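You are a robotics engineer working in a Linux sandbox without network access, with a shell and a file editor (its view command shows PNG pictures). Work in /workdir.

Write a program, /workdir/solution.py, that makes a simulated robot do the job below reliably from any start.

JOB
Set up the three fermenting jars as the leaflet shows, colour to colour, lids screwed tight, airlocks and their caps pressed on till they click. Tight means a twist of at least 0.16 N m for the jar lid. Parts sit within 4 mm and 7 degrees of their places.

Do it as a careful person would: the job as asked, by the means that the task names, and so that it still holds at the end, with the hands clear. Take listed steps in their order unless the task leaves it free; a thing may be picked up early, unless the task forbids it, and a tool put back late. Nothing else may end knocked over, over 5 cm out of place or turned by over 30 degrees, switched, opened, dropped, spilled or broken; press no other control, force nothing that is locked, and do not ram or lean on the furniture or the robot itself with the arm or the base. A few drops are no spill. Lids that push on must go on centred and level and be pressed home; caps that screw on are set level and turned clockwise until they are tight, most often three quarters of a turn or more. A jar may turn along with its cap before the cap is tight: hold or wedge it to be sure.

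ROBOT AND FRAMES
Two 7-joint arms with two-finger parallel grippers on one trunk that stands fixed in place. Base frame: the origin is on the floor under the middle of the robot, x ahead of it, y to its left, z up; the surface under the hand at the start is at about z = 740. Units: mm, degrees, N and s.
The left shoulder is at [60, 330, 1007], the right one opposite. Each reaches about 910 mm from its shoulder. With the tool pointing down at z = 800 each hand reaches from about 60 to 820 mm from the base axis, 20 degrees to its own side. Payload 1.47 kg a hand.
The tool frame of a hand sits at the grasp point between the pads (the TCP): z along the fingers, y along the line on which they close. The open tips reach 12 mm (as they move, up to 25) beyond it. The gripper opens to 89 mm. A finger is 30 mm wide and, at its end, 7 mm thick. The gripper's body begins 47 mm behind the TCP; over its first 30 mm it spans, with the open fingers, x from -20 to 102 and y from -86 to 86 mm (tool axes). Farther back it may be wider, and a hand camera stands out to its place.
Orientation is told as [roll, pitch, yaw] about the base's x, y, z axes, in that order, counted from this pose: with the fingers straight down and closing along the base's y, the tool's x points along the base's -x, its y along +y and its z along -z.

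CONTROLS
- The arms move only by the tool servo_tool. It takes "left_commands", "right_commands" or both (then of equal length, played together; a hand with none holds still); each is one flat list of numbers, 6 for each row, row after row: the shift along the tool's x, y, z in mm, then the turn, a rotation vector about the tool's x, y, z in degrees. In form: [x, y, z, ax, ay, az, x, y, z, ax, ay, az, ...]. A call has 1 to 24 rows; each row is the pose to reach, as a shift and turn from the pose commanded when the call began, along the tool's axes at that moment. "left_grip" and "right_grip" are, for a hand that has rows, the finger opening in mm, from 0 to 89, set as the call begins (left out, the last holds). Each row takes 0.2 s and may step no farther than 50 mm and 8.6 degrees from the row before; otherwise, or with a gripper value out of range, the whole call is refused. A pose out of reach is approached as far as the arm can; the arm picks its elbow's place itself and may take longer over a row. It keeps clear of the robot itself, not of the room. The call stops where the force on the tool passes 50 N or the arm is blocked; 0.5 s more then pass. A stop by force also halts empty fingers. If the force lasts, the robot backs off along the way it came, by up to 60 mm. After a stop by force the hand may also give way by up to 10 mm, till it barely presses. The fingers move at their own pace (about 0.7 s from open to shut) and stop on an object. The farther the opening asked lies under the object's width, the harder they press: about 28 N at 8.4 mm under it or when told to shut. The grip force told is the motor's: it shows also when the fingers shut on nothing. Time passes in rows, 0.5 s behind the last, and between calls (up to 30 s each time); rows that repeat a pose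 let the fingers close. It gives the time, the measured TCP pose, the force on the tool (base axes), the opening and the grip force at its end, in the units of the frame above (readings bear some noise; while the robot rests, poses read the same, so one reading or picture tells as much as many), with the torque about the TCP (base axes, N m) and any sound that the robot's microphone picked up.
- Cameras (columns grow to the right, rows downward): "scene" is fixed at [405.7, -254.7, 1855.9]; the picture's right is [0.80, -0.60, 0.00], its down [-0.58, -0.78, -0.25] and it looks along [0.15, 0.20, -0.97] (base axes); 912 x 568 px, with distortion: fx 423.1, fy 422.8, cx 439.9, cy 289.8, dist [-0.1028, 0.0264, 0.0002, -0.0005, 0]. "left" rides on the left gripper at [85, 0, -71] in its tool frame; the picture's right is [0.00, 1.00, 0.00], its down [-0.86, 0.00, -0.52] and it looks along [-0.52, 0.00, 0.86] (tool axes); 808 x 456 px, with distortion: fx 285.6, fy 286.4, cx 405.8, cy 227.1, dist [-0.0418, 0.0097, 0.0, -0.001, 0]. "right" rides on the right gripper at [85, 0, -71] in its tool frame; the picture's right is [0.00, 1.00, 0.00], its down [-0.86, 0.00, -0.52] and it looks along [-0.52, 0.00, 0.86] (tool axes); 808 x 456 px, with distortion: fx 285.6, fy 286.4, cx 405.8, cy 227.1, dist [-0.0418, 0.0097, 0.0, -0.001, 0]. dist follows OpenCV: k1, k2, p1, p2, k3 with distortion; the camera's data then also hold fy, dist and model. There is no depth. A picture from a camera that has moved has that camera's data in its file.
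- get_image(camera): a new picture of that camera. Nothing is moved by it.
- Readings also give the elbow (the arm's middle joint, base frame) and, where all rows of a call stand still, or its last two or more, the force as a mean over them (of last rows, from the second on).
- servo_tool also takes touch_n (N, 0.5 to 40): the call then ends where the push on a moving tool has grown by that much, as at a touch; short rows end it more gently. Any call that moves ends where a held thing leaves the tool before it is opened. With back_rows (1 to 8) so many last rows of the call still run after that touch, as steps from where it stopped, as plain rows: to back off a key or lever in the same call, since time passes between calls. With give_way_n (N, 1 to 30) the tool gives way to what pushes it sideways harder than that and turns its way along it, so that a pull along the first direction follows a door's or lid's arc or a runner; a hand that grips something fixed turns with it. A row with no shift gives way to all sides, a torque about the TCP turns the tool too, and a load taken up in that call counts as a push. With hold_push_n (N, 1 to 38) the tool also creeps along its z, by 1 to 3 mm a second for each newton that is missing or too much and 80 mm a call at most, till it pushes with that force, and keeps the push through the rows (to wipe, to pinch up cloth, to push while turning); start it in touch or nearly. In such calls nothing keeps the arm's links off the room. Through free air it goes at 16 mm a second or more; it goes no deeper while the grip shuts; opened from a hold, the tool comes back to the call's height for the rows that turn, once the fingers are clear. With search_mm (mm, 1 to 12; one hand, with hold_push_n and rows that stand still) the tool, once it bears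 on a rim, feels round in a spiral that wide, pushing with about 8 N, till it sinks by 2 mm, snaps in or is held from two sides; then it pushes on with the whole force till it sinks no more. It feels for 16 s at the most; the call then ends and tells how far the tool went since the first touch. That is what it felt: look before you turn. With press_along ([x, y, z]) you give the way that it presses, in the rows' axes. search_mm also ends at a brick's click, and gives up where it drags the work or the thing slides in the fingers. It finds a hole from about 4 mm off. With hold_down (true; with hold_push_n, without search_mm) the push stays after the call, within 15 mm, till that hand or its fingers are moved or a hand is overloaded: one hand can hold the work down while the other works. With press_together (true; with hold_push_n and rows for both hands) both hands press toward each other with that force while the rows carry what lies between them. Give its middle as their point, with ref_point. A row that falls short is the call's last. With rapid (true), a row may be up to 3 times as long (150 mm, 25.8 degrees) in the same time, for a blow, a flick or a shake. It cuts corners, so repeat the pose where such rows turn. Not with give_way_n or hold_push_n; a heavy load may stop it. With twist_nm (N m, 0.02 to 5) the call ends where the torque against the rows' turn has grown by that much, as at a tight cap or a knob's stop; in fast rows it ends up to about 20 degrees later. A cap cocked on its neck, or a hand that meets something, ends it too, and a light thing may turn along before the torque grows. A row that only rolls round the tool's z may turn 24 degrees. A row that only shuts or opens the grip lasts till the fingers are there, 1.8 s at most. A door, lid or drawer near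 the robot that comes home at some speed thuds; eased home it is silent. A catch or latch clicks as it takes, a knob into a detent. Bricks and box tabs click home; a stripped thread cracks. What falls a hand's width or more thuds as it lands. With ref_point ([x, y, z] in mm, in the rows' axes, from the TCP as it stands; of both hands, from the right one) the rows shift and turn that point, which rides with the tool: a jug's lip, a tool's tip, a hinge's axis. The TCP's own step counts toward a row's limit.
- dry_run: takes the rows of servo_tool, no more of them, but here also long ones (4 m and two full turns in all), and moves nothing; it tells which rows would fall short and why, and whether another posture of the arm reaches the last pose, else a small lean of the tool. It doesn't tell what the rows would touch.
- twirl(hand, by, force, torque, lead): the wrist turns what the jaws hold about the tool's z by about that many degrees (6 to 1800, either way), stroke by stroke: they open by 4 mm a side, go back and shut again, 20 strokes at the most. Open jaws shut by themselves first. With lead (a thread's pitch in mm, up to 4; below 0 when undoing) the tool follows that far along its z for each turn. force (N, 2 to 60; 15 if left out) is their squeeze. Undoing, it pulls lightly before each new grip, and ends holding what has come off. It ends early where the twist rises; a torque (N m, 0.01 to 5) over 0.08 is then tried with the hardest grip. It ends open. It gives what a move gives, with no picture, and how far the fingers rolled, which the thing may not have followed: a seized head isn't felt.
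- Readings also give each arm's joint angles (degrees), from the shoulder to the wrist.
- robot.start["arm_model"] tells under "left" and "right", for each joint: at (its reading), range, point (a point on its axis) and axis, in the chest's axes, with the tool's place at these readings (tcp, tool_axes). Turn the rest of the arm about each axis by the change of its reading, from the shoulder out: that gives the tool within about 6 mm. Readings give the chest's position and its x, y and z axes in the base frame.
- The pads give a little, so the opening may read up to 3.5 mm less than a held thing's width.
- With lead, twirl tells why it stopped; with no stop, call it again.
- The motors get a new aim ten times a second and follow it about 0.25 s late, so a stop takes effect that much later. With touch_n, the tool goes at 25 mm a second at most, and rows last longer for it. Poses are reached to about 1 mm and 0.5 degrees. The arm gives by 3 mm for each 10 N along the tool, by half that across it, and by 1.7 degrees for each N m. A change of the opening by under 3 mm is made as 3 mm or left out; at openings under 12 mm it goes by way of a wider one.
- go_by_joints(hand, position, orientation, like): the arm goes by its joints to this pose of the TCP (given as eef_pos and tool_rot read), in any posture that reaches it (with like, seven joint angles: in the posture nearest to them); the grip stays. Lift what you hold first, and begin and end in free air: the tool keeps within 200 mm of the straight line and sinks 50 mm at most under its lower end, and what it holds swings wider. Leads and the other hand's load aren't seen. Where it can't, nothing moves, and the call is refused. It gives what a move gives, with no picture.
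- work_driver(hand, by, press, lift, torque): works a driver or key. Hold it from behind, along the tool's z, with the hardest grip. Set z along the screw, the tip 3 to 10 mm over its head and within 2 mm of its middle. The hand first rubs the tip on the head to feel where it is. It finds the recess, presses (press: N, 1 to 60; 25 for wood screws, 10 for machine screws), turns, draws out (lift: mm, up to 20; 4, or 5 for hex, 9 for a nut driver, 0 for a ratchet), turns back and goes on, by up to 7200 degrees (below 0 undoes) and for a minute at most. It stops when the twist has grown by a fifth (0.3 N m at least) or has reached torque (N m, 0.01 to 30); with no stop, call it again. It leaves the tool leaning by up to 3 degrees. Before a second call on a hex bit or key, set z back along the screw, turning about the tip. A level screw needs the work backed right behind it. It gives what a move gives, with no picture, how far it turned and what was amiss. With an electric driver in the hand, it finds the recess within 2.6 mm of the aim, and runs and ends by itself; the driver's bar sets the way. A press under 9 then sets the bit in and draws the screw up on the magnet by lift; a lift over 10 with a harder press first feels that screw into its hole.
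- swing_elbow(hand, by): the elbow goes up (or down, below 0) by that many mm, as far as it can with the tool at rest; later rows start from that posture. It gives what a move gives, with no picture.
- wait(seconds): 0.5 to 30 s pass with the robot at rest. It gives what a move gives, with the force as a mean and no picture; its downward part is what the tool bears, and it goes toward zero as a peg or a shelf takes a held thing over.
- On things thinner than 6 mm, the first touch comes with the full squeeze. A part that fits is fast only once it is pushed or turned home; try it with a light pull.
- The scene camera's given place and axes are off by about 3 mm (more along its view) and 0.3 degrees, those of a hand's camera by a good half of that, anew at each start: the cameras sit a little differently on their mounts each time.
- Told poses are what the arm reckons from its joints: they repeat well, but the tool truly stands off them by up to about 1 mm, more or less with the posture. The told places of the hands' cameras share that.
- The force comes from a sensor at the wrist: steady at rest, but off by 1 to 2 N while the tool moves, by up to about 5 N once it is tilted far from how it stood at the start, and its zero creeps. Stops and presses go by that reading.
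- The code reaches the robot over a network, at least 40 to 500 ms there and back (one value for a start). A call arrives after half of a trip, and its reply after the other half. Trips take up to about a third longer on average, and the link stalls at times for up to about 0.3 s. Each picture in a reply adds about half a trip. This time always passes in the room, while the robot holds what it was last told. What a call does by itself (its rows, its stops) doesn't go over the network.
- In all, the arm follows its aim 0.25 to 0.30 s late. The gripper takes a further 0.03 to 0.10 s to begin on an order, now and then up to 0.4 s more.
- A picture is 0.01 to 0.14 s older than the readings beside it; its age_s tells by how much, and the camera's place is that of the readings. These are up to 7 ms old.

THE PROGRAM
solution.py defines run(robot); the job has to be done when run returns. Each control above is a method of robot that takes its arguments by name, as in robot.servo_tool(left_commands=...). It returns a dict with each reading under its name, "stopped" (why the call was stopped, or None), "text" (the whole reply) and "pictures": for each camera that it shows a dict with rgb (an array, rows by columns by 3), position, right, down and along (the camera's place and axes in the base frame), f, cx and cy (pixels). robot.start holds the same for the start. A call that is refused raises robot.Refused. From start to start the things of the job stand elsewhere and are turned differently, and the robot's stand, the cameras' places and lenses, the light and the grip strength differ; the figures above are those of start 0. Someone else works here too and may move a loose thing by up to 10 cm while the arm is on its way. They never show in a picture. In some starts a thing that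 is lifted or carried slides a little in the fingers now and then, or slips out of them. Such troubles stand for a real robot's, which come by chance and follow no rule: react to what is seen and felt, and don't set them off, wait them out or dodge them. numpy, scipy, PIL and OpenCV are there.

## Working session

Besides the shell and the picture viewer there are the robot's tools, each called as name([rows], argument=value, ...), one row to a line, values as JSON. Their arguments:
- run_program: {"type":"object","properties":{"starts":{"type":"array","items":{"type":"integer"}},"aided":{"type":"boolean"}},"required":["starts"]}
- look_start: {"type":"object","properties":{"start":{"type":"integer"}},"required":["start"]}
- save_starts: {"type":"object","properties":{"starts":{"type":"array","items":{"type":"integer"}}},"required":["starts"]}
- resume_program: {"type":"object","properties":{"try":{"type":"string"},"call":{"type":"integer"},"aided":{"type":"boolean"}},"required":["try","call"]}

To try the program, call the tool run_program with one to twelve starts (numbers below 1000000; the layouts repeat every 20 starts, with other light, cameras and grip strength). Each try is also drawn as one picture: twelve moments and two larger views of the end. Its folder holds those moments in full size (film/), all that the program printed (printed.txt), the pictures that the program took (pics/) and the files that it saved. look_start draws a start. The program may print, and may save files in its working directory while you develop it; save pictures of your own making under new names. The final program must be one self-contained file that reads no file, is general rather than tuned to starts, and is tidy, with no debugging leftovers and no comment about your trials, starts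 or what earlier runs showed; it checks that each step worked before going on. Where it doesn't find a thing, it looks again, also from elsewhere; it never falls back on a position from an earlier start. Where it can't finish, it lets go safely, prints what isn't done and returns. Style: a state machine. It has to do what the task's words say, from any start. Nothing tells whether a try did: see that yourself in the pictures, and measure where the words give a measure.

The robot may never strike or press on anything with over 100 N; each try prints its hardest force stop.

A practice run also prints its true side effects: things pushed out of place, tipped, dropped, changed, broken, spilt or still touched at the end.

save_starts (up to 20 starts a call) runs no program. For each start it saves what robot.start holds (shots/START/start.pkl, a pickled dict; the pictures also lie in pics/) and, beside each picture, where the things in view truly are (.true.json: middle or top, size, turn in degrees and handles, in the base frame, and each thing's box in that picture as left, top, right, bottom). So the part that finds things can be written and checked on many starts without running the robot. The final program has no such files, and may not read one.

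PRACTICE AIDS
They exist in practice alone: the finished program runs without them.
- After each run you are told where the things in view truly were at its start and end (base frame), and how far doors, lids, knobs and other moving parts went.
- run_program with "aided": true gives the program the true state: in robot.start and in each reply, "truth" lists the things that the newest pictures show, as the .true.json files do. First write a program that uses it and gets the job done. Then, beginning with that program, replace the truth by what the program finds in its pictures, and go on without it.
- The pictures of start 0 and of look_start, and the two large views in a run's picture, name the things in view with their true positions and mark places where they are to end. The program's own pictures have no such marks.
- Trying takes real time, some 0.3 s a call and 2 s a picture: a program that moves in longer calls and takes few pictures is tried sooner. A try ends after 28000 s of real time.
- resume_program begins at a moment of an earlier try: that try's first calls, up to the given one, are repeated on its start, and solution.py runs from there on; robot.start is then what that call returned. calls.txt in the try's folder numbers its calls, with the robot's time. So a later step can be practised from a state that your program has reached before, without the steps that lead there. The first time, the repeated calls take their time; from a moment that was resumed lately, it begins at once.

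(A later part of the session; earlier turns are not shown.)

```bash
cd /workdir; cat src/e_arm*
```

```text
# ---------------------------------------------------------------- an arm

FLANGE, WRIST_OFFSET, UPPER_ARM, FOREARM = 247.0, 76.0, 297.0, 351.5
FOREARM_SKEW = 12.5
REACH_MARGIN, LEAST_BEND = 6.0, 10.0
PLAIN_POSTURE = [0, -5, 0, 115, 0, 70, 0]
IN_HAND = np.array([0.3, 0.1, 0.3, 0.1, 0.8, 0.1])
WELL_HELD = 0.24    # the least edge score of a load that sits as it is thought to
BODY = np.vstack([skin(piece, 16) for piece in BODY_PIECES]
                 + [dots(46, -back, 12) for back in range(160, 300, 22)])

# Poses of the tool in a part's frame, with the fingers shut to a width across its axis.
Grips = namedtuple("Grips", "width poses")


@cache
def hand_points(opening):
    return np.vstack([BODY, *(skin(piece, 8) for piece in finger_pieces(opening))])


def placed(frames, points):
    """The points as each of the frames carries them (frames x points x 3)."""
    frames = np.asarray(frames)
    return points @ frames[..., :3, :3].swapaxes(-1, -2) + frames[..., None, :3, 3]


def line(start, end, step, sweep=None):
    """Poses from one to another, a step apart at most, turning by the sweep about the vertical."""
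    (yaw, lean), (end_yaw, end_lean) = yaw_and_lean(start[:3, :3]), yaw_and_lean(end[:3, :3])
    sweep = wrap(end_yaw - yaw) if sweep is None else sweep
    shift = end[:3, 3] - start[:3, 3]
    count = int(1 + max(norm(shift) / step, np.hypot(sweep, norm(end_lean - lean)) / 7.5))
    return [pose(start[:3, 3] + share * shift,
                 tool_axes(yaw + share * sweep, lean + share * (end_lean - lean)))
            for share in np.arange(1, count + 1) / count]


class Linkage:
    """The joints of an arm: what it reaches, and how it will move to get there."""

    def __init__(self, start, side):
        model = start["arm_model"][side]
        chest = pose(start["chest position"], orthogonal(np.transpose(start["chest axes"])))
        self.sign = 1 if side == "left" else -1
        self.places = apply(chest, model["point"])
        self.axes = unit(np.array(model["axis"]) @ chest[:3, :3].T)
        self.tool = chest @ pose(model["tcp"], orthogonal(np.transpose(model["tool_axes"])))
        self.readings, self.limits = np.array(model["at"]), np.array(model["range"]).T
        self.shoulder = self.places[0]

    def to_flange(self, frames):
        return frames[..., :3, 3] - FLANGE * frames[..., :3, 2] - self.shoulder

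    def spare_reach(self, frames):
        span = self.to_flange(frames)
        along = np.sum(span * frames[..., :3, 2], -1)
        across = np.sqrt(np.sum(span ** 2, -1) - along ** 2)
        return UPPER_ARM + FOREARM - np.hypot(along, across - WRIST_OFFSET)

    def bend(self, frames):
        """About how far the tool is bent from the forearm, with the elbow up."""
        span, z = self.to_flange(frames), frames[..., :3, 2]
        forearm = span
        for _ in range(3):
            wrist = span - WRIST_OFFSET * unit(np.cross(np.cross(z, forearm), z))
            along = (norm(wrist) + (FOREARM ** 2 - UPPER_ARM ** 2) / norm(wrist))[..., None] / 2
            down = unit(np.cross(np.cross(UP, wrist), wrist))
            forearm = along * unit(wrist) + np.sqrt((FOREARM ** 2 - along ** 2).clip(0)) * down
        return angle_between(forearm, z) - FOREARM_SKEW

    def twist(self, frames):
        """About how far the wrist is turned from the middle of its range."""
        x, z = frames[..., :3, 0], frames[..., :3, 2]
        level = x - (z - UP) * (x[..., 2] / (z[..., 2] - 1 - 1e-9))[..., None]
        return wrap(heading(level) - heading(self.to_flange(frames)))

    def within_reach(self, frame):
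        """The pose, leant outward and at last drawn inward till the arm reaches it."""
        outward = unit(self.to_flange(frame) * (1, 1, 0))
        lean = pose(axes=turn(0.5 * np.cross(outward, UP)))
        while self.spare_reach(frame) < REACH_MARGIN - 1:
            if angle_between(frame[:3, 2], -UP) < 60:
                frame = pose(frame[:3, 3], (lean @ frame)[:3, :3])
            else:
                frame = shifted(frame, -outward)
        return frame

    def untwisted(self, frame, limit=135):
        twist = self.twist(frame)
        return pose(frame[:3, 3], turn(UP * (np.clip(twist, -limit, limit) - twist)) @ frame[:3, :3])

    def chain(self, joints):
        """The tool's pose, and the places and the axes of the joints, at given readings."""
        axes, shift, places, directions = np.eye(3), np.zeros(3), [], []
        turns = turn(self.axes * (joints - self.readings)[:, None])
        for place, axis, own in zip(self.places, self.axes, turns):
            places.append(axes @ place + shift)
            directions.append(axes @ axis)
            axes = axes @ own
            shift = places[-1] - axes @ place
        return pose(shift, axes) @ self.tool, np.array(places), np.array(directions)

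    def elbow_swing(self, places):
        """The elbow's angle from its highest place, the way it swings, and its radius."""
        span = unit(places[4] - self.shoulder)
        out = places[3] - self.shoulder
        out = out - span * (out @ span)
        top = unit(UP - span * span[2])
        angle = np.degrees(np.arctan2(np.cross(out, top) @ span, out @ top))
        return angle, unit(np.cross(span, out)), norm(out)

    def follow(self, joints, goal, plain):
        """The joints after the least motion to a pose nearby, kept to the plain posture or not."""
        for _ in range(3):
            tool, places, axes = self.chain(joints)
            effects = np.vstack([np.cross(axes, tool[:3, 3] - places).T, 300 * axes.T,
                                 30 * plain * np.eye(7)[2]])
            errors = np.r_[goal[:3, 3] - tool[:3, 3],
                           300 * np.radians(turn_vector(goal[:3, :3] @ tool[:3, :3].T)),
                           30 * plain * np.radians(np.clip(-joints[2], -4, 4))]
            damped = effects @ effects.T + 15 ** 2 * np.eye(7)
            joints = joints + np.degrees(effects.T @ np.linalg.solve(damped, errors))
        return joints

    def forearm(self, joints):
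        """The middles of balls, 50 mm in radius, that cover the wrist and the forearm."""
        _, places, axes = self.chain(joints)
        along = unit(places[3] - places[4])
        along = axes[4] * np.sign(axes[4] @ along)
        return [places[4] + back * along + aside * axes[5]
                for back in range(0, 340, 55) for aside in (-45, 0, 45)]


class Arm:
    """An arm with its hand and camera, and what the hand holds."""

    def __init__(self, robot, side, world):
        self.robot, self.side, self.world = robot, side, world
        self.linkage, self.camera = Linkage(robot.start, side), Camera()
        self.sign = self.linkage.sign
        self.load = self.hold = None
        self.width, self.clicked = 0.0, False
        self.read(robot.start)
        self.aim = self.at

    def read(self, reply):
        side = self.side
        axes = Rotation.from_euler("xyz", reply[side + "_tool_rot"], degrees=True).as_matrix()
        self.at = pose(reply[side + "_eef_pos"], axes @ TOOL_DOWN)
        self.joints = np.array(reply[side + "_joint angles"])
        self.opening, self.force = reply[side + "_opening"], np.array(reply[side + "_wrist_force"])
        self.clicked |= any(word in str(reply.get("heard")) for word in ("snap", "click"))
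        if self.load:
            self.load.pose = self.at @ self.hold
        return reply

    def servo(self, frames, grip=None, **options):
        """Plays poses as rows. Tells why it was stopped, if it was."""
        rows = np.concatenate([step_between(self.aim, frame) for frame in frames])
        options[self.side + "_commands"] = rows.tolist()
        if grip is not None:
            options[self.side + "_grip"] = float(np.clip(grip, 0, 89))
        stopped = self.read(self.robot.servo_tool(**options))["stopped"]
        self.aim = self.at if stopped else frames[-1]
        return stopped

    def move(self, frames, grip=None):
        """Follows poses through free air, and keeps the elbow up and away from the room."""
        while frames:
            self.raise_elbow()
            rows = frames[:self.safe_rows(frames[:22])]
            frames = frames[len(rows):]
            stopped = self.servo(rows + rows[-1:] * (0 if frames else 2), grip)
            if not (stopped or frames) and 3 < self.shortfall() < 15:
                self.aim = self.at
                stopped = self.servo(line(self.aim, rows[-1], 20) + rows[-1:] * 2)
            if stopped or self.shortfall() > (15 if frames else 5):
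                self.aim = self.at
                raise Trouble(f"the {self.side} arm did not get there ({stopped})")

    def shortfall(self):
        return norm(self.at[:3, 3] - self.aim[:3, 3])

    def raise_elbow(self):
        places = self.linkage.chain(self.joints)[1]
        angle, _, radius = self.linkage.elbow_swing(places)
        if abs(angle) > 30 or self.sign * places[3, 1] > 410:
            drop = radius * (1 - np.cos(np.radians(angle)))
            self.read(self.robot.swing_elbow(hand=self.side, by=float(drop + 10)))

    def safe_rows(self, frames):
        joints = self.joints
        for count, frame in enumerate(frames):
            joints = self.linkage.follow(joints, frame, plain=False)
            places = self.linkage.chain(joints)[1]
            if count and (abs(self.linkage.elbow_swing(places)[0]) > 45
                          or self.sign * places[3, 1] > 450):
                return count
        return len(frames)

    def outline(self):
        """Points all over the hand and its load, in the tool's frame."""
        points = hand_points(round(self.opening))
        return np.vstack([points, apply(self.hold, self.load.shape.points)]) if self.load else points

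    def route(self, goal, step=40.0):
        """Poses that lead up, across above everything, and down to the goal."""
        linkage, start = self.linkage, self.aim
        wrist = self.sign * self.joints[6]
        sweep = (linkage.twist(goal) - wrist - wrap(linkage.twist(start) - wrist)
                 + heading(linkage.to_flange(goal)) - heading(linkage.to_flange(start)))
        ends = [start, goal]
        while True:
            across = [linkage.within_reach(frame) for frame in [ends[0], *line(*ends, step, sweep)]]
            points = placed(across, self.outline()[::3]).reshape(-1, 3)
            lack = np.max(self.world.roof(points, self.load) - points[:, 2])
            if lack < 2:
                break
            level = min(end[2, 3] for end in ends) + min(lack, 25)
            ends = [shifted(end, UP * max(level - end[2, 3], 0)) for end in ends]
        way = line(start, ends[0], step) + across if ends[0][2, 3] > start[2, 3] else across[1:]
        if ends[1][2, 3] > goal[2, 3]:
            near = shifted(goal, UP * min(ends[1][2, 3] - goal[2, 3], 50))
            way += [ends[1], *line(ends[1], near, step), *line(near, goal, 18)]
        return self.rows_through(way)

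    def rows_through(self, frames):
        way = [self.aim, *map(self.linkage.within_reach, frames)]
        return [row for here, there in zip(way, way[1:]) for row in line(here, there, 48)]

    def reaches(self, goal):
        """Whether the joints allow the way to a pose, with the forearm clear of things."""
        joints, balls = self.joints, []
        low, high = self.linkage.limits + [[8], [-12]]
        low[5] = LEAST_BEND
        low, high = np.minimum(low, joints - 4), np.maximum(high, joints + 4)
        for frame in self.route(goal):
            joints = self.linkage.follow(joints, frame, plain=True)
            miss = step_between(self.linkage.chain(joints)[0], frame)
            if norm(miss) > 8 or np.any(joints < low) or np.any(joints > high):
                return False
            balls += self.linkage.forearm(joints)
        balls = np.array(balls)
        return balls[:, 2].min() > TABLE + 55 and all(
            thing.distance(balls).min() > 50 for thing in self.world.known(self.load))

    def go(self, goal, grip=None):
        self.move(self.route(goal, 32.0 if self.load else 45.0), grip)

    def step_to(self, goal):
        if self.linkage.spare_reach(goal) < 0:
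            raise Trouble(f"the {self.side} arm is too short")
        self.move(line(self.aim, goal, 20))

    def rise(self, by):
        self.move(self.rows_through(line(self.aim, shifted(self.aim, UP * by), 20)))

    def back_off(self):
        """Rises a little from wherever the hand has come to rest, even if it leans on something."""
        self.aim = self.at
        self.servo([shifted(self.aim, UP * 12)] * 3)
        self.aim = self.at

    def lower(self, goal, force, step=4.0):
        """Goes straight down to a pose, or till it touches with a force. Tells whether it did."""
        self.aim = self.at
        depth = self.at[2, 3] - goal[2, 3]
        frames = line(shifted(goal, UP * depth), goal, max(step, depth / 21))
        stopped = self.servo(frames + frames[-1:], touch_n=force)
        if stopped and "as much as was asked" in stopped:
            self.aim = shifted(goal, UP * (self.at[2, 3] - goal[2, 3]))
        elif stopped:
            raise Trouble(f"the {self.side} hand was stopped ({stopped})")
        return bool(stopped)

    def press(self):
        """Presses straight down, more firmly each time, till something clicks."""
        for force in (28, 38):
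            if not self.clicked and not self.lower(shifted(self.aim, -force * UP), force, step=1.0):
                self.servo([shifted(self.aim, UP * (self.at[2, 3] - self.aim[2, 3]))] * 2)

    def drag(self, by):
        """Draws what lies under the fingertips along the table."""
        frames = line(self.aim, shifted(self.aim, by), 2)
        self.servo([self.aim] * 4 + frames + frames[-1:] * 3, hold_push_n=7,
                   press_along=(-self.aim[2, :3]).tolist())
        self.aim = self.at
        self.let_go()

    def twirl(self, by, torque):
        """Turns what is between the fingers. Tells how far, and whether it ended at the torque."""
        reply = self.robot.twirl(hand=self.side, by=by, force=25, torque=torque, lead=3 * np.sign(by))
        self.read(reply)
        self.aim = self.at
        return abs(reply.get("fingers rolled", 0)), "torque asked" in str(reply["stopped"])

        self.servo([self.aim] * 2, opening)

    def take(self, part, grip, width):
        self.width = width
        self.set_grip(width - 10)
        if not self.holds():
            self.set_grip(max(self.opening, width) + 9)
            raise Trouble(f"the fingers missed the {part.name}")
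        self.load, self.hold = part, inverse(grip)

    @property
    def grips(self):
        return Grips(self.width, inverse(self.hold)[None])

    def holds(self):
        return max(self.width - 5, 1.2) < self.opening < self.width + 3.5

    def let_go(self):
        self.load = None
        self.set_grip(self.opening + 9)

    def check_load(self, shot):
        """Finds how the load sits in the fingers, if that shows. Tells how far it has slid or turned."""
        part, axes, others = self.load, self.at[:3, :3], self.world.known(self.load)
        if not self.holds():
            raise Trouble(f"the {part.name} has left the fingers")
        slides = np.array([(x, 0, z) for x in range(-12, 13) for z in range(-8, 17)]) @ axes.T
        pads, angles = self.at @ pose(15 * UP), np.arange(-24, 25, 4)
        frames = [nudged(pads, (0, 0, 0, 0, angle, 0)) @ inverse(pads) @ part.pose for angle in angles]
        table = np.array([edge_scores([shot], part.shape, frame, others, slides) for frame in frames])
        table -= 0.008 * np.abs(slides[:, 2]) + 0.025 * norm(slides[:, :2]) + 0.01 * np.abs(angles)[:, None]
        angle, slide = np.unravel_index(table.argmax(), table.shape)
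        part.pose = shifted(frames[angle], slides[slide])
        adjust([(part, [shot], IN_HAND)], others, axes=axes)
        before, part.score = self.hold, edge_scores([shot], part.shape, part.pose, others)[0]
        if part.score > WELL_HELD:
            self.hold = inverse(self.at) @ part.pose
        part.pose = self.at @ self.hold
        return norm(step_between(inverse(before), inverse(self.hold)))

    def look(self):
        self.aim = self.at
        picture = self.robot.get_image(camera=self.side)["pictures"][self.side]
        return Shot(picture, self.camera, self.opening)

    def view(self, point, yaw=None):
        """Takes a picture with the tool pointing down, at a point or as near above it as is safe."""
        yaw = yaw_and_lean(self.aim[:3, :3])[0] if yaw is None else yaw
        frame = self.linkage.within_reach(self.linkage.untwisted(pose(point, tool_axes(yaw))))
        points = apply(frame, self.outline())
        lack = np.max(self.world.roof(points, self.load) - points[:, 2], initial=0)
        self.go(shifted(frame, UP * lack))
        return self.look()

    def views_around(self, point, height):
        """Pictures of a place from three sides."""
        ahead = heading(point - self.linkage.shoulder) + 180
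        above = np.array([max(point[0], 300), point[1], TABLE + height])
        return [self.view(above, ahead + twist) for twist in (-120, 0, 120)]

    @property
    def crooked(self):
        return abs(self.joints[2]) > 55 or self.joints[5] < LEAST_BEND

    def straighten(self):
        """Brings the arm back to the plain posture, with its elbow over the line to the hand."""
        place = [480, 280 * self.sign, 1070]
        self.go(pose(place, tool_axes(180)))
        with suppress(self.robot.Refused):
            self.read(self.robot.go_by_joints(hand=self.side, position=place, orientation=[0, 0, 180],
                                              like=PLAIN_POSTURE))
        self.aim = self.at

    def park(self):
        goal = pose((470, 460 * self.sign, 1010), tool_axes(180 + 18 * self.sign))
        if norm(self.aim[:3, 3] - goal[:3, 3]) > 20:
            if self.crooked:
                self.straighten()
            self.go(goal)
```

```bash
cd /workdir; cat src/f_plan*
```

```text
# ---------------------------------------------------------------- grips and plans

TILTS = (0, 15, -15, 30, -30, 45, -45, 53, 60)
HOVER = 65.0
PLAY = 14.0
RELAY_COST = 3.0
DRAG = 26.0
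TRUNK = 190.0   # how far ahead of the base a hand may begin to cross to the other side


def grips(width, height, tilts=TILTS, depth=0.0, aside=10.0):
    """Grips in which the axis meets the pads at a height, and at a depth from their tips.

    With no depth, that is the height of the fingers' lowest corner, and tilted fingers reach
    aside of the axis.
    """
    poses = []
    for tilt in tilts:
        axes, off = turn((0, tilt, 0)) @ TOOL_DOWN, 0 if depth else aside * np.clip(tilt / 20, -1, 1)
        lift = 0 if depth else (15 - abs(off)) * abs(np.sin(np.radians(tilt)))
        poses.append(pose(UP * (height + lift) - axes @ (-off, 0, fingertip(width) - depth), axes))
    return Grips(width, np.array(poses))


def grips_all_round(width, height, depth=5.0, yaw=0):
    """Grips from every side, with the middle or a corner of the pads."""
    return Grips(width, np.array([upright(0, yaw) @ grip @ pose((aside, 0, 0))
                                  for grip in grips(width, height, range(-180, 180, 5), depth).poses
                                  for aside in (0, -7, 7, -11, 11)]))


@dataclass(frozen=True, eq=False)
class Fitting:
    """How a part is held and how it goes into its place. Heights count from that place."""

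    grips: Grips
    rescues: list           # the grips that pick it up after a fall, or out of a corner
    entry: float            # where it begins to go in
    seated: float           # below which it is in
    drop: float = 0.0       # where the fingers are about to meet the rim and let it slide down
    touch: float = 5.0      # the force that tells that it is down
    push: bool = False      # whether it may be pressed home while it is held
    screws: bool = False
    top: float = 0.0        # where fingers press on it, if it has to click

    @property
    def fastens(self):
        return self.screws or self.top > 0


JAR_FITTING = Fitting(grips(55.4, 48, depth=12),
                      [grips_all_round(55.4, 36, 14), *(grips_all_round(46.4, 72, 5, yaw) for yaw in (0, 30, 60))],
                      entry=18, seated=6, touch=6)
WEIGHT_FITTING = Fitting(grips(13.8, 15.5), [grips_all_round(36, 5.5)],
                         entry=28.5, seated=19, drop=14.5, touch=4)
LID_FITTING = Fitting(grips(52, 2.5), [grips_all_round(52, 7)], entry=12.5, seated=9, screws=True)
LID_SCREWING = [grips(52, 2.5, tilts, aside=0) for tilts in ([0], [2, -2], [4, -4])]
CUP_FITTING = Fitting(grips(33.6, 49, (-45, -60, -35, -90, -105, 90, 105, 120, 135), depth=6),
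                      [grips_all_round(33.6, height, 6) for height in (49, 33, 65)],
                      entry=9.5, seated=4.5, push=True, top=71.8)
BELL_FITTING = Fitting(grips(18.8, 22), [grips_all_round(18.8, height, 4) for height in (23, 8)],
                       entry=38.5, seated=23.5, drop=18, touch=4)
CAP_FITTING = Fitting(grips(39.4, 2.5), [grips_all_round(39.4, 3, 4)],
                      entry=9, seated=5.5, touch=12, top=11.5)
SLATE_FITTING = Fitting(grips(5.8, 47, depth=10),
                        [grips_all_round(5.8, 43, 12), grips_all_round(45.6, 29, 4, yaw=90)],
                        entry=18, seated=9)
TAMPER_FITTING = Fitting(grips(24, 107, depth=10), [grips_all_round(18, 62, 7)], entry=18, seated=8)


def nearest_stance(shape, frame, near):
    """A frame, turned about its z to lie nearest to another while the shape looks the same."""
    axes = (inverse(frame) @ near)[:3, :3]
    yaw = heading((turn(swing(axes[:, 2], UP)) @ axes)[:, 0])
    return frame @ upright(0, round(yaw / shape.period) * shape.period if shape.period else yaw)


# Tool poses (grips x turns of the part), and what each would cost each arm.
Options = namedtuple("Options", "grips frames costs")
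# An arm, its grip and the tool's poses. With a spot, that is where the part is set down.
Choice = namedtuple("Choice", "cost arm width grip frames spot", defaults=[None])


class Planner:
    """Chooses arms and grips that are within reach and clear of everything."""

    def __init__(self, world, arms):
        self.world, self.arms = world, arms

    def room(self, frames, opening, besides):
        """How far the hand stays from things at each pose; below zero if it meets table or wall."""
        (_, back), (right, left) = self.world.table
        room = np.full(len(frames), -1.0)
        for first in range(0, len(frames), 64):
            points = placed(frames[first:first + 64], hand_points(round(opening)))
            inside = np.flatnonzero((points[..., 2].min(1) > TABLE + 1.5) & (points[..., 0].max(1) < back)
                                    & (points[..., 1].min(1) > right - 60) & (points[..., 1].max(1) < left + 60))
            if len(inside):
                room[first + inside] = self.world.clearance(points[inside], *besides)
        return room

    def options(self, part, frame, grips, play=PLAY, above=40, besides=()):
        """The ways to hold a part at a frame, with the hand free to open and to rise from there."""
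        turns = np.array([upright(0, yaw) for yaw in np.arange(0, 360, part.shape.period or 7.5)])
        frames = (frame @ turns)[None] @ grips.poses[:, None]
        raised = upright(UP * above) @ frames
        lean = angle_between(frames[..., :3, 2], -UP)
        costs = []
        for arm in self.arms:
            spare = np.minimum(arm.linkage.spare_reach(frames), arm.linkage.spare_reach(raised))
            twist = np.abs(arm.linkage.twist(frames))
            across = -np.minimum(arm.sign * frames[..., 1, 3],
                                 arm.sign * (frames[..., 1, 3] - FLANGE * frames[..., 1, 2]))
            able = ((spare > REACH_MARGIN) & (twist < 152) & (lean < 62) & (np.abs(frames[..., 2, 1]) < 0.3)
                    & (across < np.minimum(2.4 * (frames[..., 0, 3] - TRUNK), 310)))
            cost = ((lean / 38) ** 2 + 4 * frames[..., 2, 1] ** 2 + 0.4 * (twist / 150) ** 4
                    + 0.7 * np.exp(-spare.clip(0) / 15) + across.clip(0) / 400
                    + 2.5 * np.exp((LEAST_BEND - arm.linkage.bend(frames)) / 7))
            costs.append(np.where(able, cost, np.inf))
        costs = np.array(costs)
        able = np.isfinite(costs).any(0)
        if able.any():
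            room = self.room(frames[able], grips.width + play, (part, *besides))
            costs[:, able] += np.where(room > 2.5, 3 * np.exp(-room / 5), np.inf)
        return Options(grips, frames, costs)

    def leaving(self, task, part, grips):
        fitting = task.fitting
        return self.options(part, shifted(task.goal, UP * fitting.drop), grips, 8,
                            fitting.entry - fitting.drop + 12, [task.support])

    @staticmethod
    def least_costs(*ends):
        return sum(end.costs.min(2) for end in ends)

    def choose(self, *ends, only=None, rather=None):
        """The cheapest arm and grip that serve all ends and that the joints allow."""
        for _ in range(40):
            totals = self.least_costs(*ends)
            totals[[only not in (None, arm) for arm in self.arms]] = np.inf
            totals[[rather is arm for arm in self.arms]] -= 0.4
            side, grip = np.unravel_index(totals.argmin(), totals.shape)
            if np.isinf(totals[side, grip]):
                break
            arm, turns = self.arms[side], [end.costs[side, grip].argmin() for end in ends]
            frames = [end.frames[grip, index] for end, index in zip(ends, turns)]
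            for end, index, frame in zip(ends, turns, frames):
                if not arm.reaches(frame):
                    end.costs[side, grip, index] = np.inf
                    break
            else:
                width, poses = ends[0].grips
                return Choice(totals[side, grip], arm, width, poses[grip], frames)
        return None

    def spots(self, part, rest, count=8):
        """Poses of a resting part in easy reach, with bare table around them, and near the stand."""
        places = table_grid((400, 661), (-400, 401), 20).reshape(-1, 3)
        free = np.min([thing.distance(places + 8 * UP) for thing in self.world.known(part)], 0)
        free -= part.shape.size
        appeal = np.where(free > 12, free.clip(0, 90) - 0.1 * norm(places - self.world.stand.middle), -np.inf)
        for _ in range(count):
            if appeal.max() > -np.inf:
                place = places[appeal.argmax()]
                appeal[norm(places - place) < 100] = -np.inf
                yield from (upright(place, yaw) @ rest for yaw in resting_turns(part.shape, rest, 22))

    def set_downs(self, part, rest, grips, *ends, only=None):
        """The ways to leave a part on a free spot."""
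        for spot in self.spots(part, rest):
            choice = self.choose(*ends, self.options(part, spot, grips, 9, 30), only=only)
            if choice:
                yield choice._replace(spot=choice.frames[-1] @ inverse(choice.grip))

    def resting_place(self, arm):
        """A pose on a free spot in which an arm can leave its load, as laid out if possible."""
        part = arm.load
        for rest in (*part.shape.landings, part.shape.resting(part.pose[:3, :3])):
            for choice in self.set_downs(part, rest, arm.grips, only=arm):
                return choice.spot
        raise Trouble(f"there is no room to leave the {part.name}")

    def rescues(self, part, frame, fitting, rests):
        """The ways to bring a fallen part from a frame to one of some rests."""
        for rest, grips in itertools.product(rests, fitting.rescues):
            usable = np.isfinite(self.options(part, frame, grips).costs).any((0, 2))
            if usable.any():
                grips = grips._replace(poses=grips.poses[usable])
                yield from self.set_downs(part, rest, grips, self.options(part, frame, grips))

    def right(self, part, fitting):
        """A move that sets a fallen part up, or tips it that way, or lays it where that can be done."""
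        shape = part.shape
        better = [rest for rest in shape.landings + shape.falls if shape.tipped(rest) < part.tipped - 44]
        shifts = self.rescues(part, part.pose, fitting, [shape.resting(part.pose[:3, :3])])
        shifts = (shift for shift in shifts if any(self.rescues(part, shift.spot, fitting, better)))
        return next(itertools.chain(self.rescues(part, part.pose, fitting, better), shifts), None)

    def plan(self, task, part):
        """The first move on a part's way to its place."""
        if part.fallen:
            return self.right(part, task.fitting)
        grips = task.fitting.grips
        start, end = self.options(part, part.pose, grips), self.leaving(task, part, grips)
        best = self.choose(start, end)
        limit = (best.cost if best else np.inf) - RELAY_COST
        if self.least_costs(start).min() + self.least_costs(end).min() < limit:
            stops = [self.options(part, spot, grips) for spot in self.spots(part, part.shape.rest)]
            costs = [self.least_costs(start, stop).min() + self.least_costs(stop, end).min()
                     for stop in stops]
            for index in np.argsort(costs)[:8]:
                first = self.choose(start, stops[index]) if costs[index] < limit else None
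                second = first and self.choose(stops[index], end)
                if second and first.cost + second.cost < limit:
                    limit = first.cost + second.cost
                    best = first._replace(cost=limit + RELAY_COST,
                                          spot=first.frames[1] @ inverse(first.grip))
        if best is None and np.isfinite(end.costs).any():
            rests = [part.shape.rest, part.shape.resting(part.pose[:3, :3])]
            return next(self.rescues(part, part.pose, task.fitting, rests), None)
        return best

    def blocker(self, task, part):
        """The loose part that leaves no way for another, at its pick or at its place."""
        ends = np.array([part.middle, task.goal[:3, 3]])
        near = sorted(self.world.loose(part), key=lambda other: other.distance(ends).min())[:3]
        poses, found = [other.pose for other in near], None
        for other in near:
            other.pose = None
            if self.plan(task, part):
                found = other
                break
        for other, frame in zip(near, poses):
            other.pose = frame
        return found

    def set_aside(self, part, fitting):
        if part.fallen:
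            return self.right(part, fitting)
        start = self.options(part, part.pose, fitting.grips)
        return next(self.set_downs(part, part.shape.rest, fitting.grips, start), None)

    def drag(self, part):
        """Fingertips on top of a part, and the shift that draws it farthest from other things."""
        points = apply(part.pose, part.shape.points)
        top = points[points[:, 2] > points[:, 2].max() - 1.5]
        top = np.r_[top[:, :2].mean(0), top[:, 2].max()]
        shifts = np.array(dots(DRAG, 0, 24))
        room = self.world.clearance(points + shifts[:, None], part)
        room += self.world.clearance(points + shifts[:, None] / 3, part)
        room -= 0.1 * norm(top + shifts - self.world.stand.middle)
        shift, tips = shifts[room.argmax()], grips(2, 0, aside=15)
        frame = upright(top - 0.2 * shift, heading(shift))
        start, end = (self.options(part, shifted(frame, by), tips, 0, 20) for by in (0, shift))
        return self.choose(start._replace(costs=start.costs + end.costs)), shift
```

```bash
cd /workdir; cat src/g_job*
```

```text
# ---------------------------------------------------------------- the job

SURVEY = ((680, 380, 90), (620, 100, 90), (600, 70, 270), (680, 390, 270), (450, 290, 180))
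TIGHT = 0.24
LEAST_TURN = 180.0
PRESSES = 3
PATIENCE = 16


@dataclass(eq=False)
class Task:
    """One of some like parts is to go to a place on a support, after an earlier task."""

    parts: list
    support: Thing
    offset: tuple
    fitting: Fitting
    after: object = None
    part: Thing = None
    placed: bool = False
    done: bool = False
    turned: float = 0.0
    vain_presses: int = 0
    misses: int = 0
    doubts: int = 0
    searches: int = 0
    troubles: int = 0

    @property
    def goal(self):
        return self.support.pose @ pose(self.offset)

    @property
    def open(self):
        return not self.done and self.troubles < PATIENCE and (self.after is None or self.after.done)


def leaflet_steps(world):
    """The tasks, step by step as the leaflet orders them."""
    columns = []
    for colour, jar, lid, cup, cap in zip(COLOURS, world.jars, world.lids, world.cups, world.caps):
        column = [Task([jar], world.stand, (POCKETS[colour], 0, 12), JAR_FITTING),
                  Task(world.weights, jar, (0, 0, 47.5), WEIGHT_FITTING),
                  Task([lid], jar, (0, 0, 64), LID_FITTING),
                  Task([cup], lid, (0, 0, 13.2), CUP_FITTING),
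                  Task(world.bells, cup, (0, 0, 33.5), BELL_FITTING),
                  Task([cap], cup, (0, 0, 63), CAP_FITTING)]
        for earlier, later in zip(column, column[1:]):
            later.after = earlier
        columns.append(column)
    return [*zip(*columns), [Task([world.slate], world.stand, (SLOT, 0, 12), SLATE_FITTING)],
            [Task([world.tamper], world.stand, (HOLE, 0, 12), TAMPER_FITTING)]]


class Job:
    """The state machine. Each state does one thing, checks it and returns the next state."""

    def __init__(self, robot):
        self.robot, self.world = robot, World()
        self.arms = [Arm(robot, side, self.world) for side in ("left", "right")]
        self.planner = Planner(self.world, self.arms)
        self.steps = leaflet_steps(self.world)
        self.tasks = list(itertools.chain(*self.steps))
        self.arm, self.task = self.arms[0], None
        self.choice = self.spot = self.last_seen = None
        self.righting = self.suspect = self.reviewed = self.inspected = False
        self.surveys = 0

    def run(self):
        state = self.survey
        while state:
            try:
                state = state()
            except (Trouble, self.robot.Refused) as trouble:
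                print("Trouble:", trouble)
                state = self.after_trouble(state)

    def after_trouble(self, state):
        if state == self.finish:
            return self.report
        if self.task is None:
            return self.survey if self.surveys < 4 else self.finish
        self.task.troubles += 1
        return self.recover if self.task.troubles < PATIENCE + 3 else self.finish

    def use(self, arm):
        """Gives an arm the table to itself."""
        for other in self.arms:
            if other is not arm:
                other.park()
        if arm.crooked and not arm.load:
            arm.straighten()
        self.arm = arm
        return arm

    def scan(self):
        """Pictures of the whole table, from other places each time."""
        shift, shots = 45 * towards(140 * self.surveys) * (self.surveys > 0) + (0, -30, 0), []
        self.surveys += 1
        for arm in self.arms:
            self.use(arm).set_grip(89)
            shots += [arm.view(shift * (0.5, 1, 0) + (x, y * arm.sign, 1000), yaw * arm.sign)
                      for x, y, yaw in SURVEY]
        return shots

    def find_stand(self, support):
        """Measures the stand and a part on it anew, from three sides."""
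        shots = self.arm.views_around(self.world.stand.middle, 240)
        self.world.follow(self.world.stand, shots)
        self.world.locate(support, shots)

    def locate(self, support, shot):
        if not self.world.locate(support, [shot]) and self.task.doubts < 2:
            self.task.doubts += 1
            self.find_stand(support)
            raise Trouble("the stand is not where it was")

    def adopt(self, choice, part):
        self.choice, self.spot, self.task.part, self.task.misses = choice, choice.spot, part, 0
        self.righting, self.suspect, self.reviewed = part.fallen, False, False

    def note_placed(self, frame):
        task = self.task
        task.part.pose, task.placed, task.turned = frame, True, 0.0
        self.world.on_stand.append(task.part)

    def lose(self, part):
        self.last_seen, part.pose = part.middle, None

    def refute(self, part):
        part.refuted.append(part.pose)
        self.lose(part)

    # States that find things.

    def survey(self):
        world = self.world
        for arm in self.arms:
            arm.straighten()
        shots = self.scan()
        world.table = Chart(shots, world.table, []).table_area()
        world.seek_all(shots)
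        if world.stand.pose is None:
            raise Trouble("the stand is not to be seen")
        for arm in self.arms[::-1]:
            shots += self.use(arm).views_around(world.stand.middle, 160)
            world.calibrate([shot for shot in shots if shot.camera is arm.camera])
        world.seek_all(shots)
        for part in world.known(world.leaflet, world.stand):
            others = world.known(part)
            snap(part, best_shots(shots, part.shape, part.pose, others, 2), others)
        return self.choose

    def search(self):
        """Looks for a missing part near its last place, all over the table, and on the stand."""
        world, task, place, self.last_seen = self.world, self.task, self.last_seen, None
        part = next(part for part in (task.part, *task.parts) if part and part.pose is None)
        task.searches += place is None
        if place is not None:
            arm = min(self.arms, key=lambda arm: norm(place - arm.linkage.shoulder))
            self.use(arm).set_grip(89)
            shots = arm.views_around(place, 220)
            world.review(shots, square(place, 300))
            if world.stand.distance(np.r_[place[:2], TABLE]) < 20:
                world.seek_perched(part, shots)
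        elif task.searches in (1, 4):
            world.review(self.scan(), None)
        elif task.searches == 2:
            ends = apply(world.stand.pose, [(-110, 0, 0), (110, 0, 0)])
            world.seek_perched(part, [shot for end in ends for shot in self.arm.views_around(end, 230)])
        elif task.searches == 3:
            task.part = part
            self.note_placed(task.goal)
            return self.verify
        else:
            task.troubles = PATIENCE
        self.reviewed = True
        return self.choose

    # States that bring a part to its place.

    def choose(self):
        """Takes up the next task. Within a step the far pockets come first."""
        if self.last_seen is not None:
            return self.search
        for step in self.steps:
            tasks = [task for task in step if task.open]
            if tasks:
                self.task = min(tasks, key=lambda task: (task.troubles // 4, -task.goal[0, 3]))
                return self.verify if self.task.placed else self.plan
        return self.finish if self.inspected else self.inspect

    def plan(self):
        task, world = self.task, self.world
        parts = [part for part in task.parts if part.pose is not None and part not in world.on_stand]
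        if not parts or (task.part and task.part.pose is None and task.searches < 3):
            return self.search
        task.searches = 0
        self.use(self.arm)
        plans = [(self.planner.plan(task, part), part) for part in parts]
        plans = [plan for plan in plans if plan[0]]
        if not plans:
            task.part = parts[task.troubles % len(parts)]
            if self.reviewed:
                return self.make_way
            self.lose(task.part)
            return self.choose
        self.adopt(*min(plans, key=lambda plan: plan[0].cost + 10 * plan[1].fallen))
        return self.approach

    def make_way(self):
        """Sets aside a loose part that keeps the hands from the task."""
        task, self.reviewed = self.task, False
        other = self.planner.blocker(task, task.part)
        fitting = next((errand.fitting for errand in self.tasks if other in errand.parts), None)
        choice = other and self.planner.set_aside(other, fitting)
        if choice:
            task.troubles += 1
            self.task = Task([other], self.world.stand, (0, 0, 0), fitting, done=True)
            self.adopt(choice, other)
            return self.approach
        if np.isinf(self.planner.leaving(task, task.part, task.fitting.grips).costs).all():
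            raise Trouble(f"no hand gets at the place for the {task.part.name}")
        return self.drag

    def drag(self):
        """Draws a part that no grip can take away from what is next to it."""
        part = self.task.part
        choice, shift = self.planner.drag(part)
        if choice is None:
            raise Trouble(f"no hand gets at the {part.name}")
        arm, frame = self.use(choice.arm), choice.frames[0]
        arm.go(shifted(frame, UP * 20), choice.width)
        self.lose(part)
        if arm.lower(shifted(frame, -6 * UP), 3, step=2):
            arm.drag(shift)
        arm.rise(HOVER)
        self.task.troubles += 1
        return self.choose

    def approach(self):
        """Hovers over the part and looks whether it, and what lies around it, has been moved."""
        part, choice = self.task.part, self.choice
        arm, planned = self.use(choice.arm), choice.frames[0]
        arm.go(shifted(planned, UP * HOVER), choice.width + PLAY)
        shot = arm.look()
        if not self.world.follow(part, [shot]):
            self.refute(part)
            raise Trouble(f"the {part.name} is gone")
        self.world.refresh(shot, part)
        snap(part, [shot], self.world.known(part))
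        frame = nearest_stance(part.shape, part.pose, planned @ inverse(choice.grip)) @ choice.grip
        if (norm(step_between(planned, frame)) > 9
                or self.planner.room([frame], choice.width + PLAY, [part])[0] < 1):
            raise Trouble(f"the {part.name}, or something beside it, has been moved")
        choice.frames[0] = frame
        return self.grasp

    def grasp(self):
        arm, part, frame = self.arm, self.task.part, self.choice.frames[0]
        arm.step_to(shifted(frame, UP * 40))
        if arm.lower(frame, 5):
            if arm.at[2, 3] > frame[2, 3] + 2:
                self.refute(part)
                raise Trouble(f"something is in the way of taking the {part.name}")
            arm.rise(2)
        arm.take(part, self.choice.grip, self.choice.width)
        if arm.opening > arm.width + 1.5 and self.task.troubles < 3:
            arm.let_go()
            raise Trouble(f"the {part.name} sat askew in the fingers")
        return self.carry if self.spot is None else self.set_down

    def set_down(self):
        """Leaves the part on a free spot, from where a better grip can take it."""
        arm, part = self.arm, self.arm.load
        if self.spot is None:
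            self.spot = self.planner.resting_place(arm)
        arm.go(shifted(self.spot @ inverse(arm.hold), UP * part.shape.size))
        shot = arm.look()
        slide = arm.check_load(shot)
        self.world.refresh(shot, part)
        if slide > 6 and self.task.open:
            self.spot = None
            raise Trouble(f"the {part.name} has slid in the fingers")
        frame = nearest_stance(part.shape, self.spot, part.pose) @ inverse(arm.hold)
        arm.step_to(shifted(frame, UP * part.shape.size))
        if not arm.lower(shifted(frame, UP * 10), 4):
            arm.lower(shifted(frame, -6 * UP), 4, step=2)
        unsure = part.score < WELL_HELD or abs(arm.at[2, 3] - frame[2, 3]) > 3
        arm.let_go()
        part.pose, self.spot = frame @ arm.hold, None
        if self.suspect:
            self.refute(part)
        elif part.tipped > 10 or self.righting or unsure:
            part.refuted = [turned_about(part.pose, part.middle, 180)] if part.fallen else []
            self.task.troubles += 1
            self.lose(part)
        arm.rise(HOVER)
        return self.choose

    def carry(self):
        arm, task, fitting = self.arm, self.task, self.task.fitting
        choice = self.planner.choose(self.planner.leaving(task, task.part, arm.grips), only=arm)
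        if choice is None or arm.width != fitting.grips.width:
            task.troubles += 1
            return self.set_down
        arm.go(shifted(choice.frames[0], UP * (fitting.entry - fitting.drop + 12)))
        return self.seat

    def seat(self):
        """Sees how part and place lie to each other, and lowers the part in by touch."""
        arm, task, part, fitting = self.arm, self.task, self.task.part, self.task.fitting
        shot = arm.look()
        if arm.check_load(shot) > 8:
            raise Trouble(f"the {part.name} has slid in the fingers")
        self.locate(task.support, shot)
        aside = (0.75 + task.troubles / 30) * np.sqrt(task.misses) * towards(137.5 * task.misses)
        frame = shifted(nearest_stance(part.shape, task.goal, part.pose), aside) @ inverse(arm.hold)
        arm.step_to(shifted(frame, UP * (fitting.entry + 5)))
        arm.clicked = False
        touched = arm.lower(shifted(frame, UP * (fitting.drop or -4 - fitting.touch)), fitting.touch, step=2)
        if part.pose[2, 3] > task.goal[2, 3] + fitting.seated or not (touched or fitting.drop):
            task.misses += 1
            arm.rise(task.goal[2, 3] + fitting.entry + 12 - part.pose[2, 3])
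            self.suspect = part.score < WELL_HELD or task.misses >= 8
            if task.misses % 4 and not self.suspect:
                return self.seat
            self.find_stand(task.support)
            raise Trouble(f"the {part.name} does not go in")
        if fitting.push:
            arm.press()
        elif fitting.drop and touched:
            arm.rise(1.5)
        return self.release

    def release(self):
        arm, task, part = self.arm, self.task, self.task.part
        arm.let_go()
        height = part.pose[2, 3] - task.goal[2, 3] if task.fitting.screws else 0
        self.note_placed(nearest_stance(part.shape, task.goal, part.pose) @ pose(UP * height))
        task.done = arm.clicked and task.fitting.top > 0
        arm.rise(HOVER)
        if task.done:
            return self.choose
        return self.fasten if task.fitting.fastens else self.verify

    # States that make a part fast and check it.

    def fasten(self):
        return self.screw if self.task.fitting.screws else self.press

    def hover_over_part(self, ways, play):
        """Brings a hand over a part on the stand. Gives the pose at which it meets the part."""
        part, planner = self.task.part, self.planner
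        choices = (planner.choose(planner.options(part, part.pose, way, play, 12), rather=self.arm)
                   for way in ways)
        choice = next(filter(None, choices), None)
        if choice is None:
            raise Trouble(f"no hand gets at the {part.name}")
        arm = self.use(choice.arm)
        arm.go(shifted(choice.frames[0], UP * 45), choice.width + play)
        self.locate(part, arm.look())
        return nearest_stance(part.shape, part.pose, choice.frames[0] @ inverse(choice.grip)) @ choice.grip

    def screw(self):
        """Turns the lid till it is tight; one that is tight too soon is undone again."""
        task, lid = self.task, self.task.part
        frame = self.hover_over_part(LID_SCREWING, 9)
        arm = self.arm
        arm.step_to(shifted(frame, UP * 20))
        if arm.lower(frame, 5) and arm.at[2, 3] > frame[2, 3] + 2:
            raise Trouble(f"something is in the way of turning the {lid.name}")
        turned, tight = arm.twirl(720, TIGHT)
        task.turned += turned
        if tight and task.turned < LEAST_TURN:
            arm.twirl(-task.turned - 45, 2 * TIGHT)
            arm.set_grip(task.fitting.grips.width + 9)
            task.turned = 0.0
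            raise Trouble(f"the {lid.name} jammed early")
        if not tight:
            raise Trouble(f"the {lid.name} is not tight yet")
        lid.pose[2, 3], task.done = task.goal[2, 3], True
        arm.rise(HOVER)
        return self.choose

    def press(self):
        """Feels whether the part sits level, and presses it home with the fingertips."""
        task, part = self.task, self.task.part
        opening = 24 if task.fitting.push else 16
        frame = self.hover_over_part([grips(opening, task.fitting.top, TILTS[:5], aside=15)], 0)
        arm = self.arm
        arm.step_to(shifted(frame, UP * 13))
        arm.clicked = False
        touched = arm.lower(shifted(frame, -6 * UP), 5, step=2)
        proud = arm.at[2, 3] - frame[2, 3]
        if not arm.clicked and (proud > 5 or not touched):
            arm.rise(40)
            part.pose = shifted(part.pose, UP * max(proud / 2, 0))
            return self.take_back
        arm.press()
        task.vain_presses += not arm.clicked
        task.done = arm.clicked or task.vain_presses == PRESSES
        arm.rise(40)
        if not arm.clicked:
            raise Trouble(f"the {part.name} did not click")
        return self.choose

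    def verify(self):
        """Looks whether the part sits in its place; if it seems not to, also from other sides."""
        arm, task, part, world = self.arm, self.task, self.task.part, self.world
        above = part.middle + UP * (part.shape.middle[2] + 70)
        around = [task.support] if task.fitting.drop else []
        if not (world.sits(part, [arm.view(above)], *around)
                or world.sits(part, arm.views_around(above, above[2] - TABLE), *around)):
            return self.take_back
        if task.fitting.fastens:
            return self.fasten
        task.done = True
        return self.choose

    def take_back(self):
        """Counts a part as loose again, so that it is picked or sought anew."""
        task, part = self.task, self.task.part
        self.world.on_stand.remove(part)
        task.placed = False
        if not self.world.measure(part, [self.arm.look()], FREE):
            self.lose(part)
        raise Trouble(f"the {part.name} does not sit in its place")

    def inspect(self):
        """Looks over the stand once more, and takes up again what is not done or no longer sits."""
        self.inspected = True
        shots = self.arm.views_around(self.world.stand.middle, 260)
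        for task in self.tasks:
            if task.done and task.part in (self.world.slate, self.world.tamper):
                task.done = self.world.sits(task.part, shots)
            task.troubles, task.searches = min(task.troubles, PATIENCE // 2), 0
        return self.choose

    # States that end a trouble, or the job.

    def recover(self):
        """Frees the hand. A fallen part that keeps making trouble may lie otherwise than it seems."""
        arm, task = self.arm, self.task
        arm.back_off()
        if arm.load and not arm.holds():
            self.lose(arm.load)
            arm.load = None
        if arm.load:
            if arm.crooked and task.troubles > 3:
                arm.straighten()
            return self.carry if task.open and self.spot is None and not self.suspect else self.set_down
        if task.troubles % 3 == 0 and task.part in self.world.loose() and task.part.tipped > 10:
            self.refute(task.part)
        if arm.at[2, 3] < TABLE + 220:
            arm.rise(HOVER - 12)
        return self.choose

    def finish(self):
        arm = self.arm
        if arm.load:
            arm.lower(shifted(arm.at, UP * (TABLE - arm.at[2, 3])), 4)
            arm.let_go()
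        for arm in (arm, *self.arms):
            arm.park()
        return self.report

    def report(self):
        for task in self.tasks:
            if not task.done:
                print(f"Not done: the {task.parts[0].name} for the {task.support.name}.")
            elif task.vain_presses == PRESSES:
                print(f"Not done: the {task.part.name} is on, but was not heard to click.")


def run(robot):
    Job(robot).run()
```

```bash
cd /workdir; ls runs | tail -14; d=$(ls -d runs/023*116*); ls $d | head -20; cat $d/printed.txt | head -40; grep -n "tamper" $d/log.txt | head -60 | cut -c1-220
```

```text
022_start17
022_start6
023_start100
023_start102
023_start103
023_start106
023_start109
023_start111
023_start113
023_start114
023_start115
023_start116
023_start117
023_start119
calls.txt
film
film.png
log.txt
pics
printed.txt
solution.py
x001_survey.pkl
x002_survey.pkl
x003_survey.pkl
x004_survey.pkl
x005_survey.pkl
x006_survey.pkl
x007_survey.pkl
x008_survey.pkl
x009_survey.pkl
x010_survey.pkl
x011_survey.pkl
x012_survey.pkl
x013_survey.pkl
164 Trouble: the beetroot jar has slid in the fingers
915 Trouble: the tamper does not go in
940 Trouble: the tamper has slid in the fingers
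5:      seek rack [ 724. -356.] 0.52; cabbage jar [780. 194.] 0.32; beetroot jar [598. 320.] 0.36; carrot jar -; weight [450.  75.] 0.64; weight [513. 431.] 0.60; weight [710. 341.] 0.49; green lid [884. 379.] 0.59; purp
27:      x20 measure tamper True 0.59 moved [-0.1 -1.5 -0. ] [-0. -0. -0.]
275:== 808 cpu 42 tamper at [595.  206.9 798.5] -> stand: left w 24 cost 1.0 leans [0, 0] psi [-2, 1] VIA [ 400. -280.  740.]
276:      x76 measure tamper True 0.51 moved [0.1 0.8 0. ] [-0. -0.  0.]
280:      x77 in hand tamper [-0.3 -0.1 -1.  -0.1 -0.8 -0. ] score 0.69
295:== 868 cpu 43 tamper at [ 400.  -280.   798.5] -> stand: right w 24 cost 0.1 leans [0, 0] psi [-1, -88]
296:      x81 measure tamper True 0.53 moved [-1.7  0.4 -0. ] [ 0. -0. -0.]
301:      x82 in hand tamper [ 3.4  0.1 -0.1 -0.   3.6  0. ] score 0.43
304:      x83 in hand tamper [ 3.1  0.  -0.5  0.   4.  -0. ] score 0.36
307:      x84 in hand tamper [ 3.3 -0.1 -0.5  0.   4.4 -0. ] score 0.32
310:      x85 in hand tamper [ 3.4 -0.  -0.8 -0.   3.4  0. ] score 0.31
312:Trouble: the tamper does not go in
315:      x89 in hand tamper [ 3.2 -0.1 -1.2  0.1  5.2 -0. ] score 0.32
318:      x90 in hand tamper [ 3.2 -0.  -1.3  0.   4.1 -0. ] score 0.29
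321:      x91 in hand tamper [ 3.3  0.  -1.5 -0.   5.8  0. ] score 0.29
324:      x92 in hand tamper [-6.1  0.1  2.7 -0.1 -8.5  0. ] score 0.39
325:Trouble: the tamper has slid in the fingers
328:      x93 in hand tamper [-0.3 -0.  -0.1 -0.1 -0.5  0. ] score 0.44
331:      x94 sits tamper True 0.31
334:      x97 sits tamper True 0.51
```

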